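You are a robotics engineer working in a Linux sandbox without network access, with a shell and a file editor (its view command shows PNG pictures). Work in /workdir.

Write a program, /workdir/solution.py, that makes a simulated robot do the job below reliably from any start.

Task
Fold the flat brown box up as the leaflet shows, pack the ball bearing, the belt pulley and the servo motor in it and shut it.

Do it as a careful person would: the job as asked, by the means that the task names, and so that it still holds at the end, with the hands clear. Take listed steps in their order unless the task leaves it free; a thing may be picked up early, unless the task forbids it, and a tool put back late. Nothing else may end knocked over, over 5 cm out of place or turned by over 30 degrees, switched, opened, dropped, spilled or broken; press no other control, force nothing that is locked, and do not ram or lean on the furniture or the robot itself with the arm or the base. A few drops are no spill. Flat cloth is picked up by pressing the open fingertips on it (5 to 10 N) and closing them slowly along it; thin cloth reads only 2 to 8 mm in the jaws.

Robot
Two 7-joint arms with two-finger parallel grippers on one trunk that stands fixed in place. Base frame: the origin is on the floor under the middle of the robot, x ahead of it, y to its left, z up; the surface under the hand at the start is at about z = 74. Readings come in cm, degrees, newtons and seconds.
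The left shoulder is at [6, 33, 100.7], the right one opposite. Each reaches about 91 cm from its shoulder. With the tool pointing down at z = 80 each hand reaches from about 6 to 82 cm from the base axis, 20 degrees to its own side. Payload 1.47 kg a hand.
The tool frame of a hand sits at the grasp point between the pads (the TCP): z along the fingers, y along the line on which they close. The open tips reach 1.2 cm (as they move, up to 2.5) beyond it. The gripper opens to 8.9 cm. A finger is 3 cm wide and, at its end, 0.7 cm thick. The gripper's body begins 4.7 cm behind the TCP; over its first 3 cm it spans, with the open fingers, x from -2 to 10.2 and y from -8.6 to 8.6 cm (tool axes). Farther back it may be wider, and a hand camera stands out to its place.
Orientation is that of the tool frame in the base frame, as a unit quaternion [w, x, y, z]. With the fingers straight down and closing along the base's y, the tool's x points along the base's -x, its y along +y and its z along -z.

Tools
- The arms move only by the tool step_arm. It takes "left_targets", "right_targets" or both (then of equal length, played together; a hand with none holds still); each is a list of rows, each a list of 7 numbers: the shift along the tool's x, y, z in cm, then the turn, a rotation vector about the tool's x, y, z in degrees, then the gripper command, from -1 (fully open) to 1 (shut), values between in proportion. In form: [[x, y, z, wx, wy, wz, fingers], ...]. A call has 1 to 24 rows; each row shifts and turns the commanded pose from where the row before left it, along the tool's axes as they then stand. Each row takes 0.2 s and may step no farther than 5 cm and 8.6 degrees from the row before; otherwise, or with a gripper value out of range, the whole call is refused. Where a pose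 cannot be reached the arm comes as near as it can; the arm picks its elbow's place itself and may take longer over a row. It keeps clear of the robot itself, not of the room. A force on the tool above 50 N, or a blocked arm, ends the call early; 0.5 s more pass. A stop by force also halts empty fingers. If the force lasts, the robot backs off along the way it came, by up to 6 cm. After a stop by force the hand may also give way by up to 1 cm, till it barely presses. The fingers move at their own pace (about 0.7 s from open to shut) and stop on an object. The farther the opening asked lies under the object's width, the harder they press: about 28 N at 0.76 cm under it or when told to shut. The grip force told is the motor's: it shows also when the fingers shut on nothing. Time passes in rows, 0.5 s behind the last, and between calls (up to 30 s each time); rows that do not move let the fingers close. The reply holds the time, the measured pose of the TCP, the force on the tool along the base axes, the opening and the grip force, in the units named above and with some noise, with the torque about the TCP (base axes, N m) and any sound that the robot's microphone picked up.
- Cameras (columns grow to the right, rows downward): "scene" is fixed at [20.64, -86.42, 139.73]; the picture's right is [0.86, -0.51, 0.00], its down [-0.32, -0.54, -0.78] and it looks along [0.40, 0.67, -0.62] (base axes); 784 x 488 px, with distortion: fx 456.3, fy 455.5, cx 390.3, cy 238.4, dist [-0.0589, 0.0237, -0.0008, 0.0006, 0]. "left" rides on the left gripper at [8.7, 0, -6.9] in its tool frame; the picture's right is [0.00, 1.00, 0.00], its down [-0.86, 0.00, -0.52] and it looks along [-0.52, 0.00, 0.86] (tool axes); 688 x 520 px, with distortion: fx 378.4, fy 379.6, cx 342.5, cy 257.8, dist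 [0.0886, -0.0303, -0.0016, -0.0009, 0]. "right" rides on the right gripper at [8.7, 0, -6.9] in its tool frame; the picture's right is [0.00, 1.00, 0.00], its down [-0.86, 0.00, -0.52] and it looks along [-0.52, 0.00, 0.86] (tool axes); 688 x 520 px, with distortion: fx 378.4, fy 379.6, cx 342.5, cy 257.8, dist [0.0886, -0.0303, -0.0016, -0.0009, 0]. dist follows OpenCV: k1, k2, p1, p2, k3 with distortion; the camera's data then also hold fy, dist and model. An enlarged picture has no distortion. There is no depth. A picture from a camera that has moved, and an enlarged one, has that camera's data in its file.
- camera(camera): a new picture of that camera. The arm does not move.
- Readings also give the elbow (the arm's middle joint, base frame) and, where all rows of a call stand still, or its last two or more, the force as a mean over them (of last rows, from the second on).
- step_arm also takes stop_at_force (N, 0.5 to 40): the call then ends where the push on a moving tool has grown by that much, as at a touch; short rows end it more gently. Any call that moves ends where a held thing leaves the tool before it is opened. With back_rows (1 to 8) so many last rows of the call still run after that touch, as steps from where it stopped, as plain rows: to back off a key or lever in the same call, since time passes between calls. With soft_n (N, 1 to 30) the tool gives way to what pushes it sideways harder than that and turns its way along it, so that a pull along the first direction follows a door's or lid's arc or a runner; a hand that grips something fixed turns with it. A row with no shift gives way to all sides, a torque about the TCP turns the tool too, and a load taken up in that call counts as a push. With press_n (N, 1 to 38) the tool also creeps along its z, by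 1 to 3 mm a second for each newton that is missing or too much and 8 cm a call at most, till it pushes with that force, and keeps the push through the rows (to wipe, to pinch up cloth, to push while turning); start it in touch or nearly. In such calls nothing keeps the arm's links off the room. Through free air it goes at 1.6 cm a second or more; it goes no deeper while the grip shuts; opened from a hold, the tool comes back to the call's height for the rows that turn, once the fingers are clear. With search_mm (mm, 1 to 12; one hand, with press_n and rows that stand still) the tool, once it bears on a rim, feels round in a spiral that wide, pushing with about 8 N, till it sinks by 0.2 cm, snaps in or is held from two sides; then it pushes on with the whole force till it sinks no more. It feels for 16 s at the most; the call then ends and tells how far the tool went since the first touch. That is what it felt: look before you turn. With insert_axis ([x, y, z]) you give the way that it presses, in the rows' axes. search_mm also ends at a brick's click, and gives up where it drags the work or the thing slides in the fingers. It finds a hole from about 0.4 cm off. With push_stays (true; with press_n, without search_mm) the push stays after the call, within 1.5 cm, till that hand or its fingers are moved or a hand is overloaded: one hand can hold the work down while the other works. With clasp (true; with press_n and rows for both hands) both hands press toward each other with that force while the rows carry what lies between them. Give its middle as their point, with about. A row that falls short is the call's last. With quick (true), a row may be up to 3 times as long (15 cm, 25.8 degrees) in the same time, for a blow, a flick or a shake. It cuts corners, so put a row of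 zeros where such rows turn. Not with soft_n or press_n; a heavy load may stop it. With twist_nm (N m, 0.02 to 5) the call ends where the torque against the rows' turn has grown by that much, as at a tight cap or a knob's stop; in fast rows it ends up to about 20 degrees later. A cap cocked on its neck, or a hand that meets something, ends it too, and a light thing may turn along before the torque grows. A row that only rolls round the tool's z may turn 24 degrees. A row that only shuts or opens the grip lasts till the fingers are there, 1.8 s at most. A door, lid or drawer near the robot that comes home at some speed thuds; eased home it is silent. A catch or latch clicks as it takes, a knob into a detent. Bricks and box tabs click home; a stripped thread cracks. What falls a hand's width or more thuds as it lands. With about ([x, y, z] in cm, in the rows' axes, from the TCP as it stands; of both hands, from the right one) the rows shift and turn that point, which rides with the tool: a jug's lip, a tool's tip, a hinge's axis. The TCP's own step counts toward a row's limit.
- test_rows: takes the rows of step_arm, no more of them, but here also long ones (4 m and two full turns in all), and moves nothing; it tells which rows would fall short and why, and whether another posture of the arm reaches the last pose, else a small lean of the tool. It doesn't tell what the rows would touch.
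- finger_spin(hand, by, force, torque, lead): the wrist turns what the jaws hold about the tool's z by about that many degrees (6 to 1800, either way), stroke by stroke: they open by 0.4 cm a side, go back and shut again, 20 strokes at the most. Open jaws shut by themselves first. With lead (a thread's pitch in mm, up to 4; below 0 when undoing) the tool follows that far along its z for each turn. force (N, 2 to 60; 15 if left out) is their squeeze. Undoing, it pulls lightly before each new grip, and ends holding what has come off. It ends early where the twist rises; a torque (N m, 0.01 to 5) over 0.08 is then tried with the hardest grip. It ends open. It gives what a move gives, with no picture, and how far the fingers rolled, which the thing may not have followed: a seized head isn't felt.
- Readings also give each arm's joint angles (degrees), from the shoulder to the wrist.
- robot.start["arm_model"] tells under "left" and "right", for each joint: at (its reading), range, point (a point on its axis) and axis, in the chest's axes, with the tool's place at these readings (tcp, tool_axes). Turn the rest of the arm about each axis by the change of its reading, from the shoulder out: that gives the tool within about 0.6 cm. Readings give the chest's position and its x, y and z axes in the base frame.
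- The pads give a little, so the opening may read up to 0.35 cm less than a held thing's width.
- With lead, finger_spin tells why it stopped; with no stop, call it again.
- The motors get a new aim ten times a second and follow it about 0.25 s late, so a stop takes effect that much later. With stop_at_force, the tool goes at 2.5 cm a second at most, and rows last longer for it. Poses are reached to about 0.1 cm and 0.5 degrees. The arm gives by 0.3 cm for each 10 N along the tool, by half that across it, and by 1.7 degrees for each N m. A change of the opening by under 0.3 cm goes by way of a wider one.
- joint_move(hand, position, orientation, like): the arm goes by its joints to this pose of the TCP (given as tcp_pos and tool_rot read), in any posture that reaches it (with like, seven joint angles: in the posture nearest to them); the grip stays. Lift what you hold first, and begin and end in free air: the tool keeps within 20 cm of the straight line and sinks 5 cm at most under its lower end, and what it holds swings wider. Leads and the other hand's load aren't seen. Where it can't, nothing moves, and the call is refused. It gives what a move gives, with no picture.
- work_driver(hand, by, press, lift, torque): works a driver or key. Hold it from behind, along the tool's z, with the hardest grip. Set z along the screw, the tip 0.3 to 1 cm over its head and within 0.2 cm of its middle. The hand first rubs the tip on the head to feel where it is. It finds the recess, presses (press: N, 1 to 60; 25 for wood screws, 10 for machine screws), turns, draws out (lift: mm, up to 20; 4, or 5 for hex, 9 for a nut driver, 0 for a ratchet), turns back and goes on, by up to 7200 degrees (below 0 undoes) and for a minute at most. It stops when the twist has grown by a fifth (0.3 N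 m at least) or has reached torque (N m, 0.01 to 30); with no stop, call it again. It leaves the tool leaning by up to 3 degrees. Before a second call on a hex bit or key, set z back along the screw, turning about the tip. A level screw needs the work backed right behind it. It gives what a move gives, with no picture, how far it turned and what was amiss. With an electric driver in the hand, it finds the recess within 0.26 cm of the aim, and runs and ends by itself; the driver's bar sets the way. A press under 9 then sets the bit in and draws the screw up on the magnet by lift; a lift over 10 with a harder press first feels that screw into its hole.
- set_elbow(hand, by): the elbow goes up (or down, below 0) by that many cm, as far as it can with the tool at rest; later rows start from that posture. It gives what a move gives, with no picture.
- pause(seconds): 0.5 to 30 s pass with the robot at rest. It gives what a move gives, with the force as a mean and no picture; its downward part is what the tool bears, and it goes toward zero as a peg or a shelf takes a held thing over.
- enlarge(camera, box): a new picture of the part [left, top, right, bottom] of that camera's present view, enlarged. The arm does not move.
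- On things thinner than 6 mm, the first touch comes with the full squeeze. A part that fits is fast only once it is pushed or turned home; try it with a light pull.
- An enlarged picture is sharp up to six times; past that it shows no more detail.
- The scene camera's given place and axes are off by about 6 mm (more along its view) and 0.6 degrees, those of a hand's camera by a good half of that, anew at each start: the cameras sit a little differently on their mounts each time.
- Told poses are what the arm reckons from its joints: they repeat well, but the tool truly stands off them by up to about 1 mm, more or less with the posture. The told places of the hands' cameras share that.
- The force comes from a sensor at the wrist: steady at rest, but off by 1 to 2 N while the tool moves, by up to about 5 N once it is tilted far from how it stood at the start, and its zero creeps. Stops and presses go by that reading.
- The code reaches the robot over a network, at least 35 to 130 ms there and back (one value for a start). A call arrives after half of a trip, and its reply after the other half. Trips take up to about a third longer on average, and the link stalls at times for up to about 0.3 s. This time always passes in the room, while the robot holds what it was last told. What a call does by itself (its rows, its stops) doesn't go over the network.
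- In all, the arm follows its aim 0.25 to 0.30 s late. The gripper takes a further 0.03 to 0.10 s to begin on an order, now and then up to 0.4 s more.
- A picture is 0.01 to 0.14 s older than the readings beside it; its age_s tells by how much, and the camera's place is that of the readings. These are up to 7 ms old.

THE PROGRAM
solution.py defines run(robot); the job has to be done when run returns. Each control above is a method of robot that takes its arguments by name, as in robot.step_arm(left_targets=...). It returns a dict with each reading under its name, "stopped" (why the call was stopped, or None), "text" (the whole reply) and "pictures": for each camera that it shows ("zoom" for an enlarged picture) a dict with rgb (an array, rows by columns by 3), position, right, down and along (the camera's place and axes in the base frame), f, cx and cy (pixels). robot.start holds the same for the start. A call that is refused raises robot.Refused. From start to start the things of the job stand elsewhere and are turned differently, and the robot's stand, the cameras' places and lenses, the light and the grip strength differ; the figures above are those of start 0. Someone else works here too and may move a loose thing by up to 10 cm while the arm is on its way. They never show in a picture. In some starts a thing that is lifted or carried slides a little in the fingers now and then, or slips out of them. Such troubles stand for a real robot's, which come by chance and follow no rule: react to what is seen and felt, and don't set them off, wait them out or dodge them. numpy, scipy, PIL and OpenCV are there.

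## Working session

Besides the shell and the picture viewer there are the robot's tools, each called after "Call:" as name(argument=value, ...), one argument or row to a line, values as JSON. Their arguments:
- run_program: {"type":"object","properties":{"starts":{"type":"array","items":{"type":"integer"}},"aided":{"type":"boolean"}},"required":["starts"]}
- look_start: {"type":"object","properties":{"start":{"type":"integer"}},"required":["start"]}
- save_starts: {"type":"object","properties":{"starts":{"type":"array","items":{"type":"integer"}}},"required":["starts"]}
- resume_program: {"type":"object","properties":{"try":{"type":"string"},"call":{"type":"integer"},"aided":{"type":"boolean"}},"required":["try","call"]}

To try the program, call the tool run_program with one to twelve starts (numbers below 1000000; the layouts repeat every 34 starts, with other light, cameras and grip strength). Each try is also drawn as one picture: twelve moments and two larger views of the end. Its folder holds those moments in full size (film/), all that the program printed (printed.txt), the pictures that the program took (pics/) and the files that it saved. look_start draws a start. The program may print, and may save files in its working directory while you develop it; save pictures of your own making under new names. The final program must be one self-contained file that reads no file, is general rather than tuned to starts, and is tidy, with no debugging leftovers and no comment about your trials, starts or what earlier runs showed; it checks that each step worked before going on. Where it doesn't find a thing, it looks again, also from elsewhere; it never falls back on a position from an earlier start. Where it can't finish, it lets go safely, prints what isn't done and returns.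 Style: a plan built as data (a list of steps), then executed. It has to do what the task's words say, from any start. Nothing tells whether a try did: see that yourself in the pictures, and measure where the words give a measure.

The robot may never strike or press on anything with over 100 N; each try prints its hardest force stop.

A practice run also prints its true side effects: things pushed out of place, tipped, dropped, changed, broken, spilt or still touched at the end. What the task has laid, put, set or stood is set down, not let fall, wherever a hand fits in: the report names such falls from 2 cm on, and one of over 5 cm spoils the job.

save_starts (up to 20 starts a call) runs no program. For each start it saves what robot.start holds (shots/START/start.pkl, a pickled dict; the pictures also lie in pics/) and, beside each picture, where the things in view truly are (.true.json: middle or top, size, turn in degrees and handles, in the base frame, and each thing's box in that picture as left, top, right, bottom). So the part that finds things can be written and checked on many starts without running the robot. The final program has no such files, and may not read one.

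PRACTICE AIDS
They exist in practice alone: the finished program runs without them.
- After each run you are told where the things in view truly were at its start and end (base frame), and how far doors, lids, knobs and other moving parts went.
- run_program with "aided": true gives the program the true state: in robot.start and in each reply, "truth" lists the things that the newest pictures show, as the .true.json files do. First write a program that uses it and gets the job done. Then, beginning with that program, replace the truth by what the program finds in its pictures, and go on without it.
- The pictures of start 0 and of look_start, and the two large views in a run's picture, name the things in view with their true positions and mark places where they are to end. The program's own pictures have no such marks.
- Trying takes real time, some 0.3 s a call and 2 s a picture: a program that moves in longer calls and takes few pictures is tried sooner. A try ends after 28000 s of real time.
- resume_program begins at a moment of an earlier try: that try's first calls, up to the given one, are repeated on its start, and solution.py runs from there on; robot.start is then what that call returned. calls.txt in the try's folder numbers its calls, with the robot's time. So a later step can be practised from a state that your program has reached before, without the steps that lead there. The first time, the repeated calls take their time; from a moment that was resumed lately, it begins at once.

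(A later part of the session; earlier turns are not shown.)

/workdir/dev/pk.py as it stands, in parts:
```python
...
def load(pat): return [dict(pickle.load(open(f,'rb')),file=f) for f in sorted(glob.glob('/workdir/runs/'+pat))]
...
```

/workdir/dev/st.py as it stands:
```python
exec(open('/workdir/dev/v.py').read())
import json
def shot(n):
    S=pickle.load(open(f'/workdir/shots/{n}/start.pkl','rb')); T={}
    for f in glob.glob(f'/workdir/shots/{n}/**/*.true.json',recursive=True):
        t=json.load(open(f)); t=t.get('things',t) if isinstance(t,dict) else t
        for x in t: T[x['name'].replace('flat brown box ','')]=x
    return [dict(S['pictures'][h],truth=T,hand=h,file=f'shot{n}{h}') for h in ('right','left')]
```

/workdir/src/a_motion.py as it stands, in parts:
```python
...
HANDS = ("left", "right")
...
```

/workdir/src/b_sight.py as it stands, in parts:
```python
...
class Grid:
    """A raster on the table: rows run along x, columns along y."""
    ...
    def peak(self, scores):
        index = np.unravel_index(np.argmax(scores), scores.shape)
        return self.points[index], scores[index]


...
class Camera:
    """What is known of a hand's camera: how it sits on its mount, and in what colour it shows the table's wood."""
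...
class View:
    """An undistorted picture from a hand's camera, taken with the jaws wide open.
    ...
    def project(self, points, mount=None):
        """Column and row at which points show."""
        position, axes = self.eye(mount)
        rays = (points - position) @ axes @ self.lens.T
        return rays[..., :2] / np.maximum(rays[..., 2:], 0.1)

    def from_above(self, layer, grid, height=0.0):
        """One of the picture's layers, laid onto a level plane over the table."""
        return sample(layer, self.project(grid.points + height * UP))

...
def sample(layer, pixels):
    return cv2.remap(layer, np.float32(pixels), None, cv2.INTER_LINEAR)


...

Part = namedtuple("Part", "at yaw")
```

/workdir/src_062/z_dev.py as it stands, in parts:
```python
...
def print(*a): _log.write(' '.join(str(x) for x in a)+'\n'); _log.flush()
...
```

View /workdir/v/a.png

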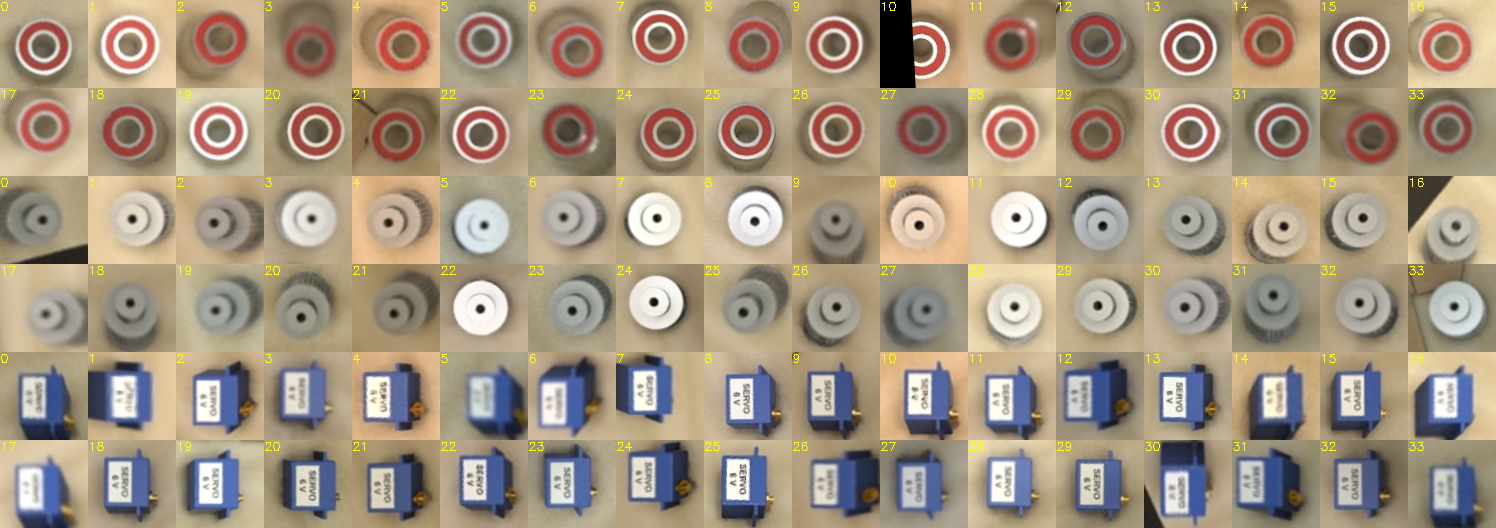

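```bash
cd /workdir; python - <<'E'
s=open('src/b_sight.py').read()
s=s[:s.index('Part = namedtuple')]+'''Part = namedtuple("Part", "at yaw")
PART_TOP = 1.8
PART_GRID = Grid((24, -40), (90, 46), 0.2)
PATCH_X, PATCH_Y = np.mgrid[-20:21, -20:21] * PART_GRID.cell


def ring(inner, outer):
    return abs(np.hypot(PATCH_X, PATCH_Y) - (inner + outer) / 2) <= (outer - inner) / 2


def block(half_width, low, high):
    return (abs(PATCH_X) <= half_width) & (PATCH_Y >= low) & (PATCH_Y <= high)


# How each part looks from above: patches in its own axes, the colour of each, and how much it counts.
LOOKS = {"ball bearing": [(ring(1.3, 1.95), "red", 1), (ring(0, 1.2), "no red", 1), (ring(2.1, 2.9), "no red", 1)],
         "belt pulley": [(ring(0.6, 2.15), "grey", 2), (ring(2.3, 3.1), "warm", 1)],
         "servo motor": [(block(1.9, -2.1, 1.5), "blue or grey", 1), (block(1.9, 0.5, 1.5), "blue", 1), (block(1.5, -1.5, 0.3), "grey", 0.1),
                         (block(2.9, -2.9, 2.3) & ~block(2.1, -2.1, 1.5) & ~block(2.9, 0.5, 1.1), "warm", 1)]}


def colours(view):
    """The share that each colour has in each cell of the raster, at the height of the parts' tops."""
    redness, yellowness, lightness = cv2.split(view.tint)
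    red, blue, cold = (np.clip(0.5 + excess, 0, 1) for excess in (
        (redness - 0.3) / 0.2, (-0.38 - yellowness) / 0.15, (-0.075 - yellowness) / 0.05))
    grey = cold * (1 - blue) * (1 - red) * (lightness > -0.9)
    layers = {"red": red, "no red": 1 - red, "blue": blue, "grey": grey, "blue or grey": blue + grey, "warm": (1 - cold) * (1 - red)}
    return {name: view.from_above(layer * view.clear, PART_GRID, PART_TOP) for name, layer in layers.items()}


def best_match(layers, name, yaws):
    """Where, and turned how, a part's look agrees best with the colours, and how well."""
    matches = []
    for yaw in yaws:
        agreement, spin = 1.0, cv2.getRotationMatrix2D((len(PATCH_X) // 2,) * 2, float(yaw), 1)
        for patch, colour, weight in LOOKS[name]:
            kernel = cv2.warpAffine(np.float32(patch), spin, patch.shape)
            agreement = agreement * np.maximum(cv2.filter2D(layers[colour], -1, kernel / kernel.sum()), 1e-3) ** weight
        at, score = PART_GRID.peak(agreement)
        matches.append((score, Part(at, yaw)))
    return max(matches, key=lambda match: match[0])


def find_parts(views):
    """The parts that show in any of the pictures."""
    seen, parts = [colours(view) for view in views], {}
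    for name in LOOKS:
        yaws = range(0, 360, 5) if name == "servo motor" else [0]
        score, part = max((best_match(layers, name, yaws) for layers in seen), key=lambda match: match[0])
        if score > 0.3:
            parts[name] = part
    return parts
'''
open('src/b_sight.py','w').write(s)
E
cat > dev/t5.py <<'E'
exec(open('/workdir/dev/st.py').read())
import time
def test(v,p):
    L=colours(v); o=''
    for n in LOOKS:
        sc,part=best_match(L,n,range(0,360,5) if n[0]=='s' else [0])
        t=p['truth'].get(n); vis=False
        if t:
            vis=sample(v.clear,v.project(np.array([[t['centre']]])))[0,0]>0.5
            e=np.linalg.norm(part.at[:2]-t['centre'][:2])
        if t and e<2.5: o+=f' {n.split()[1][:3]} {sc:.2f} e{e:.1f}'+(f' y{(part.yaw-t["yaw"]+180)%360-180:.0f}' if n[0]=='s' else '')
        elif vis: o+=f' {n.split()[1][:3]} MISS({sc:.2f})'
        elif sc>0.08: o+=f' {n.split()[1][:3]} FALSE({sc:.2f})'
    return o
if len(sys.argv)==1:
  for s in range(34):
    t0=time.time(); print(s,' | '.join(test(View(p,Camera()),p) for p in shot(s)),round(time.time()-t0,1))
for r in sys.argv[1:]:
    M={h:Camera() for h in HANDS}
    for p in load(r+'/*.pkl'):
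        v=View(p,M[p['hand']])
        if p['hand']=='left' or p.get('step') in('s11','s12','s13'): print(p['file'][14:],test(v,p))
E
python dev/t5.py; python dev/t5.py 053_start26 056_start20 057_start12 057_start21 057_start3
```

```text
0  pul FALSE(0.46) mot FALSE(0.17) |  bea 0.91 e0.1 pul FALSE(0.24) mot 0.62 e0.0 y0 2.9
1  pul FALSE(0.49) |  bea 0.81 e0.1 pul 0.87 e0.6 mot 0.45 e0.3 y-5 2.9
2  bea 0.90 e0.3 pul FALSE(0.45) mot FALSE(0.17) |  bea 0.75 e0.4 pul 0.81 e0.3 mot 0.65 e0.5 y-1 2.8
3  pul FALSE(0.45) |  bea 0.93 e0.5 pul 0.87 e0.1 mot 0.76 e0.3 y-1 2.9
4  pul FALSE(0.45) |  bea 0.95 e0.6 pul 0.82 e0.1 mot 0.65 e0.7 y3 3.0
5  pul FALSE(0.46) mot 0.62 e0.5 y0 |  bea 0.81 e0.4 pul 0.96 e0.6 mot 0.59 e0.5 y0 2.9
6  bea 0.95 e0.4 pul FALSE(0.45) mot 0.51 e0.1 y1 |  bea 0.96 e0.6 pul 0.87 e0.3 mot 0.40 e0.6 y-9 2.8
7  bea 0.38 e0.6 pul FALSE(0.32) mot 0.42 e1.5 y-2 |  bea 0.92 e0.5 pul 0.99 e0.6 mot 0.56 e0.7 y-2 2.8
8  pul FALSE(0.44) |  bea 0.94 e0.6 pul 0.95 e0.6 mot 0.75 e0.4 y3 2.9
9  pul 0.81 e1.6 |  bea 0.86 e0.1 pul 0.79 e0.7 mot 0.72 e0.4 y-2 2.9
10  pul 0.81 e0.5 mot 0.60 e0.3 y-1 |  bea 0.26 e0.5 pul 0.90 e0.6 mot 0.67 e0.4 y-1 3.0
11  pul 0.80 e0.3 |  bea 0.88 e0.1 pul 0.96 e0.5 mot 0.66 e0.4 y1 2.9
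12  bea 0.97 e0.2 pul 0.84 e0.4 mot 0.60 e0.5 y-1 |  bea 0.97 e0.4 pul 0.92 e0.1 mot 0.61 e1.0 y-1 3.0
13  pul 0.85 e1.1 mot FALSE(0.21) |  bea 0.91 e0.2 pul 0.85 e0.5 mot 0.75 e0.4 y2 3.1
14  bea FALSE(0.14) pul 0.76 e0.4 |  bea 0.96 e0.6 pul 0.86 e0.9 mot 0.54 e0.4 y-2 3.0
15  pul 0.69 e1.5 mot 0.63 e0.6 y1 |  bea 0.79 e0.2 pul 0.90 e0.6 mot 0.67 e0.4 y1 3.2
16  bea 0.33 e1.1 pul 0.58 e1.9 mot MISS(0.22) |  bea 0.95 e0.5 pul MISS(0.47) mot 0.18 e1.5 y-161 3.1
17  bea FALSE(0.10) pul FALSE(0.45) |  bea 0.92 e0.4 pul 0.51 e1.3 mot 0.60 e0.5 y1 3.2
18  pul FALSE(0.45) mot 0.62 e0.8 y3 |  bea 0.91 e0.2 pul 0.79 e0.4 mot 0.77 e0.3 y-2 3.3
19  bea 0.97 e0.1 pul FALSE(0.61) mot 0.69 e0.1 y-1 |  bea 0.88 e0.1 pul 0.86 e0.3 mot 0.70 e0.1 y-1 3.2
20  pul FALSE(0.46) |  bea 0.88 e0.7 pul 0.81 e0.3 mot 0.68 e0.6 y0 3.1
21  bea 0.89 e0.3 pul FALSE(0.44) mot 0.68 e0.5 y-1 |  bea 0.91 e0.3 pul 0.79 e0.4 mot 0.69 e0.5 y4 3.6
22  pul FALSE(0.44) mot 0.60 e0.7 y4 |  bea 0.87 e0.3 pul 0.99 e0.3 mot 0.66 e0.4 y4 3.1
23  pul 0.82 e0.6 mot 0.54 e0.2 y1 |  bea 0.94 e0.3 pul 0.88 e0.5 mot 0.77 e0.2 y1 3.1
24  pul 0.79 e0.3 mot 0.61 e0.5 y3 |  bea 0.92 e0.8 pul 0.99 e0.5 mot 0.65 e0.9 y3 3.1
25  pul FALSE(0.42) |  bea 0.97 e0.2 pul 0.82 e0.2 mot 0.73 e0.4 y-1 3.0
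26  pul FALSE(0.45) |  bea 0.84 e0.2 pul 0.86 e0.5 mot 0.62 e0.2 y1 3.0
27  bea 0.89 e0.6 pul FALSE(0.44) mot FALSE(0.09) |  bea 0.93 e0.3 pul 0.86 e0.7 mot 0.79 e0.2 y1 3.0
28  pul FALSE(0.45) |  bea 0.89 e0.1 pul 0.91 e0.4 mot 0.82 e0.2 y-3 2.9
29  bea 0.92 e0.5 pul MISS(0.46) |  bea 0.93 e0.4 pul 0.91 e0.2 mot 0.84 e0.1 y0 3.0
30  pul 0.84 e1.0 |  bea 0.92 e0.2 pul 0.80 e0.4 2.9
31  bea 0.36 e1.2 pul 0.79 e2.1 |  bea 0.93 e0.6 pul 0.80 e0.5 mot 0.59 e1.4 y2 3.0
32  pul FALSE(0.45) |  bea 0.64 e0.6 pul 0.88 e0.1 mot 0.79 e0.4 y-1 3.1
33  pul 0.53 e1.4 mot 0.37 e1.8 y-62 |  bea 0.83 e0.6 pul 0.95 e0.4 mot 0.68 e0.5 y-2 3.1
053_start26/02_sv_left.pkl  bea 0.86 e0.4 pul 0.96 e0.6 mot 0.72 e0.6 y1
053_start26/03_sv_left.pkl  bea 0.77 e0.2 pul 0.97 e0.1 mot 0.81 e0.2 y1
053_start26/04_s0_left.pkl  bea 0.88 e0.3 pul 0.93 e0.8
053_start26/05_s0_left.pkl  bea 0.96 e0.1 pul 0.98 e0.1
053_start26/06_s0_left.pkl  pul FALSE(0.23) mot 0.87 e0.1 y1
056_start20/02_sv_left.pkl  bea 0.92 e0.4 pul 0.97 e0.4 mot 0.73 e0.4 y0
056_start20/03_sv_left.pkl  pul 0.91 e0.1
056_start20/15_s11_left.pkl  bea 0.91 e0.0 pul FALSE(0.17) mot 0.25 e0.7 y0
056_start20/16_s11_right.pkl  bea 0.92 e0.4 pul FALSE(0.16)
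056_start20/17_s12_left.pkl  pul 0.99 e0.1
056_start20/18_s12_right.pkl  bea 0.91 e0.4 pul 0.99 e0.6
056_start20/19_s13_left.pkl  pul FALSE(0.17) mot 0.87 e0.2 y0
056_start20/20_s13_right.pkl  bea 0.90 e0.4 pul 0.98 e0.4 mot 0.89 e0.4 y2
057_start12/02_sv_left.pkl  bea 0.85 e0.4 pul 0.99 e0.4 mot 0.77 e0.1 y-1
057_start12/03_sv_left.pkl  bea 0.91 e0.6 pul 0.94 e0.1 mot 0.69 e0.1 y-1
057_start12/04_s0_left.pkl  bea 0.95 e0.3 pul 0.96 e0.1
057_start12/05_s0_left.pkl  pul MISS(0.18) mot 0.87 e0.2 y-1
057_start21/02_sv_left.pkl  bea 0.75 e0.4 pul 0.98 e0.8 mot 0.80 e0.2 y-1
057_start21/03_sv_left.pkl  bea 0.86 e0.4 pul 0.99 e0.4 mot 0.67 e0.1 y-1
057_start21/04_s0_left.pkl  bea 0.89 e0.2 pul 0.96 e0.4 mot 0.68 e0.3 y-1
057_start21/05_s0_left.pkl  bea 0.84 e0.4 pul FALSE(0.23) mot 0.88 e0.1 y-1
057_start3/02_sv_left.pkl  bea 0.78 e0.2 pul 0.95 e0.3 mot 0.66 e0.6 y-1
057_start3/03_sv_left.pkl  bea 0.71 e0.1 pul FALSE(0.46)
057_start3/04_s0_left.pkl  pul 0.99 e0.3 mot 0.61 e0.2 y-6
```

```bash
cd /workdir; python - <<'E'
s=open('src/b_sight.py').read()
s=s[:s.index('Part = namedtuple')]+'''Part = namedtuple("Part", "at yaw")
PART_TOP, PART_CELL = 1.8, 0.2
PATCH_X, PATCH_Y = np.mgrid[-20:21, -20:21] * PART_CELL


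def ring(inner, outer):
    return abs(np.hypot(PATCH_X, PATCH_Y) - (inner + outer) / 2) <= (outer - inner) / 2


def block(half_width, low, high):
    return (abs(PATCH_X) <= half_width) & (PATCH_Y >= low) & (PATCH_Y <= high)


# How each part looks from above: patches in its own axes, the colour of each, and how much it counts.
LOOKS = {"ball bearing": [(ring(1.3, 1.95), "red", 1), (ring(0, 1.2), "no red", 1), (ring(2.1, 2.9), "no red", 1)],
         "belt pulley": [(ring(0, 0.3), "hole", 0.3), (ring(0.6, 2.1), "grey", 2), (ring(2.4, 3.2), "no grey", 2)],
         "servo motor": [(block(1.9, -2.1, 1.5), "blue or grey", 1), (block(1.9, 0.5, 1.5), "blue", 1.5), (block(1.5, -1.5, 0.3), "grey", 0.1),
                         (block(2.9, -2.9, 2.3) & ~block(2.1, -2.1, 1.5) & ~block(2.9, 0.5, 1.1), "warm", 1)]}


def colours(view, grid):
    """The share that each colour has in each cell of a raster at the height of the parts' tops."""
    redness, yellowness, lightness = cv2.split(view.from_above(view.tint, grid, PART_TOP))
    red, blue, cold, hole = (np.clip(0.5 + excess, 0, 1) for excess in (
        (redness - 0.3) / 0.2, (-0.38 - yellowness) / 0.15, (-0.075 - yellowness) / 0.05,
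        (cv2.medianBlur(cv2.blur(lightness, (5, 5)), 5) - lightness - 0.2) / 0.3))
    grey = cold * (1 - blue) * (1 - red) * (lightness > -0.9)
    layers = {"red": red, "no red": 1 - red, "blue": blue, "grey": grey, "no grey": 1 - grey, "blue or grey": blue + grey,
              "warm": (1 - cold) * (1 - red), "hole": hole}
    clear = view.from_above(view.clear, grid, PART_TOP)
    return {name: layer * clear for name, layer in layers.items()}


def best_match(layers, grid, name):
    """Where, and turned how, a part's look agrees best with the colours, and how well."""
    matches = []
    for yaw in range(0, 360, 5) if name == "servo motor" else [0]:
        agreement, spin = 1.0, cv2.getRotationMatrix2D((len(PATCH_X) // 2,) * 2, yaw, 1)
        for patch, colour, weight in LOOKS[name]:
            kernel = cv2.warpAffine(np.float32(patch), spin, patch.shape)
            agreement = agreement * np.maximum(cv2.filter2D(layers[colour], -1, kernel / kernel.sum()), 1e-3) ** weight
        at, score = grid.peak(agreement)
        matches.append((score, Part(at, yaw)))
    return max(matches, key=lambda match: match[0])


def find_parts(views, middle, radius):
    """The parts that show round a point in any of the pictures."""
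    grid = Grid(np.subtract(middle[:2], radius), np.add(middle[:2], radius), PART_CELL)
    seen, parts = [colours(view, grid) for view in views], {}
    for name in LOOKS:
        score, part = max((best_match(layers, grid, name) for layers in seen), key=lambda match: match[0])
        if score > 0.3:
            parts[name] = part
    return parts
'''
open('src/b_sight.py','w').write(s)
s=open('dev/t5.py').read()
s=s.replace("L=colours(v);","G=Grid((24,-30),(90,46),0.2); L=colours(v,G);").replace("best_match(L,n,range(0,360,5) if n[0]=='s' else [0])","best_match(L,G,n)").replace("sc>0.08","sc>0.12")
open('dev/t5.py','w').write(s)
E
python dev/t5.py > /tmp/o1 & python dev/t5.py 053_start26 056_start20 057_start12 057_start21 057_start3; wait; cat /tmp/o1
```

```text
053_start26/02_sv_left.pkl  bea 0.90 e0.4 pul 0.84 e0.4 mot 0.71 e0.6 y1
053_start26/03_sv_left.pkl  bea 0.80 e0.2 pul 0.89 e0.1 mot 0.80 e0.2 y1
053_start26/04_s0_left.pkl  bea 0.89 e0.3 pul 0.81 e0.6
053_start26/05_s0_left.pkl  bea 0.97 e0.1 pul 0.95 e0.3
053_start26/06_s0_left.pkl  pul FALSE(0.15) mot 0.88 e0.1 y1
056_start20/02_sv_left.pkl  bea 0.95 e0.4 pul 0.95 e0.4 mot 0.72 e0.4 y0
056_start20/03_sv_left.pkl  pul 0.65 e0.4
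056_start20/15_s11_left.pkl  bea 0.92 e0.0 mot 0.24 e0.7 y0
056_start20/16_s11_right.pkl  bea 0.95 e0.4 pul FALSE(0.12)
056_start20/17_s12_left.pkl  pul 0.97 e0.1
056_start20/18_s12_right.pkl  bea 0.93 e0.4 pul 0.96 e0.6
056_start20/19_s13_left.pkl  pul FALSE(0.16) mot 0.87 e0.2 y0
056_start20/20_s13_right.pkl  bea 0.92 e0.4 pul 0.96 e0.5 mot 0.89 e0.4 y2
057_start12/02_sv_left.pkl  bea 0.88 e0.4 pul 0.97 e0.4 mot 0.76 e0.1 y-1
057_start12/03_sv_left.pkl  bea 0.94 e0.6 pul 0.72 e0.4 mot 0.69 e0.1 y-1
057_start12/04_s0_left.pkl  bea 0.96 e0.3 pul 0.87 e0.2
057_start12/05_s0_left.pkl  pul MISS(0.16) mot 0.87 e0.2 y-1
057_start21/02_sv_left.pkl  bea 0.75 e0.4 pul 0.86 e0.7 mot 0.80 e0.2 y-1
057_start21/03_sv_left.pkl  bea 0.91 e0.4 pul 0.92 e0.4 mot 0.66 e0.2 y-1
057_start21/04_s0_left.pkl  bea 0.90 e0.2 pul 0.92 e0.4 mot 0.67 e0.3 y-1
057_start21/05_s0_left.pkl  bea 0.85 e0.4 pul FALSE(0.15) mot 0.87 e0.1 y-1
057_start3/02_sv_left.pkl  bea 0.80 e0.2 pul 0.76 e0.3 mot 0.65 e0.6 y-1
057_start3/03_sv_left.pkl  bea 0.74 e0.1 pul FALSE(0.21)
057_start3/04_s0_left.pkl  pul 0.94 e0.4 mot 0.61 e0.2 y-1
0  mot FALSE(0.16) |  bea 0.94 e0.1 pul FALSE(0.19) mot 0.62 e0.2 y0 3.1
1  |  bea 0.82 e0.1 pul 0.58 e0.2 mot 0.44 e0.3 y-5 2.9
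2  bea 0.94 e0.3 mot FALSE(0.15) |  bea 0.77 e0.4 pul 0.45 e0.2 mot 0.65 e0.5 y-1 2.9
3  |  bea 0.98 e0.5 pul 0.68 e0.1 mot 0.76 e0.3 y-1 2.8
4  |  bea 0.99 e0.6 pul 0.52 e0.3 mot 0.66 e0.7 y3 2.9
5  pul FALSE(0.13) mot 0.62 e0.5 y0 |  bea 0.84 e0.4 pul 0.84 e0.4 mot 0.60 e0.5 y0 2.9
6  bea 0.98 e0.4 pul FALSE(0.15) mot 0.50 e0.1 y1 |  bea 0.98 e0.6 pul 0.59 e0.4 mot 0.39 e0.7 y-9 2.9
7  bea 0.39 e0.6 pul FALSE(0.13) mot 0.42 e1.5 y-2 |  bea 0.94 e0.5 pul 0.90 e0.4 mot 0.55 e0.9 y-2 2.9
8  |  bea 0.97 e0.6 pul 0.85 e0.6 mot 0.75 e0.4 y3 2.9
9  pul 0.44 e1.1 |  bea 0.88 e0.1 pul 0.47 e0.2 mot 0.71 e0.4 y-2 2.8
10  pul 0.53 e0.1 mot 0.61 e0.3 y-1 |  bea 0.26 e0.5 pul 0.67 e0.6 mot 0.67 e0.4 y-1 2.8
11  pul 0.52 e0.8 |  bea 0.92 e0.1 pul 0.84 e0.5 mot 0.66 e0.4 y1 2.8
12  bea 0.99 e0.2 pul 0.46 e0.2 mot 0.59 e0.5 y-1 |  bea 0.97 e0.4 pul 0.73 e0.4 mot 0.62 e1.0 y-1 2.9
13  pul 0.47 e0.6 mot FALSE(0.20) |  bea 0.94 e0.2 pul 0.55 e0.1 mot 0.74 e0.4 y2 2.8
14  bea FALSE(0.14) pul 0.44 e0.1 |  bea 0.99 e0.6 pul 0.62 e0.8 mot 0.53 e0.4 y-2 2.9
15  pul 0.32 e2.2 mot 0.63 e0.6 y1 |  bea 0.79 e0.2 pul 0.67 e0.2 mot 0.66 e0.4 y-4 2.7
16  bea 0.34 e1.1 pul 0.26 e2.3 mot MISS(0.21) |  bea 0.98 e0.5 pul 0.15 e1.9 mot MISS(0.17) 2.7
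17  |  bea 0.96 e0.4 pul 0.18 e1.7 mot 0.60 e0.5 y1 2.7
18  pul FALSE(0.15) mot 0.62 e0.8 y3 |  bea 0.94 e0.2 pul 0.45 e0.2 mot 0.77 e0.3 y-2 2.8
19  bea 0.99 e0.1 pul FALSE(0.17) mot 0.69 e0.3 y-1 |  bea 0.91 e0.1 pul 0.53 e0.1 mot 0.69 e0.1 y-1 2.9
20  |  bea 0.90 e0.6 pul 0.53 e0.6 mot 0.68 e0.6 y0 2.8
21  bea 0.92 e0.3 pul FALSE(0.19) mot 0.67 e0.3 y-1 |  bea 0.94 e0.3 pul 0.47 e0.2 mot 0.69 e0.5 y4 2.8
22  pul FALSE(0.19) mot 0.60 e0.7 y4 |  bea 0.90 e0.3 pul 0.98 e0.3 mot 0.66 e0.4 y-1 2.8
23  pul 0.50 e0.3 mot 0.53 e0.2 y1 |  bea 0.97 e0.3 pul 0.57 e0.1 mot 0.76 e0.2 y1 2.9
24  pul 0.47 e0.3 mot 0.62 e0.5 y3 |  bea 0.94 e0.8 pul 0.89 e0.6 mot 0.65 e0.9 y3 2.9
25  |  bea 0.98 e0.2 pul 0.55 e0.2 mot 0.72 e0.4 y-1 2.9
26  |  bea 0.86 e0.2 pul 0.53 e0.1 mot 0.63 e0.2 y1 2.8
27  bea 0.92 e0.6 |  bea 0.96 e0.3 pul 0.48 e0.4 mot 0.78 e0.2 y1 2.8
28  |  bea 0.92 e0.1 pul 0.69 e0.2 mot 0.81 e0.2 y-3 2.8
29  bea 0.95 e0.5 pul 0.18 e1.9 |  bea 0.96 e0.4 pul 0.69 e0.3 mot 0.83 e0.1 y0 2.8
30  pul 0.49 e0.7 |  bea 0.93 e0.2 pul 0.48 e0.1 2.8
31  bea 0.37 e1.2 pul 0.41 e1.7 |  bea 0.94 e0.6 pul 0.51 e0.9 mot 0.59 e1.4 y2 2.8
32  |  bea 0.67 e0.6 pul 0.65 e0.4 mot 0.79 e0.4 y-1 2.8
33  pul 0.28 e1.6 mot 0.37 e1.8 y-62 |  bea 0.86 e0.6 pul 0.77 e0.2 mot 0.68 e0.5 y-2 2.8
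```

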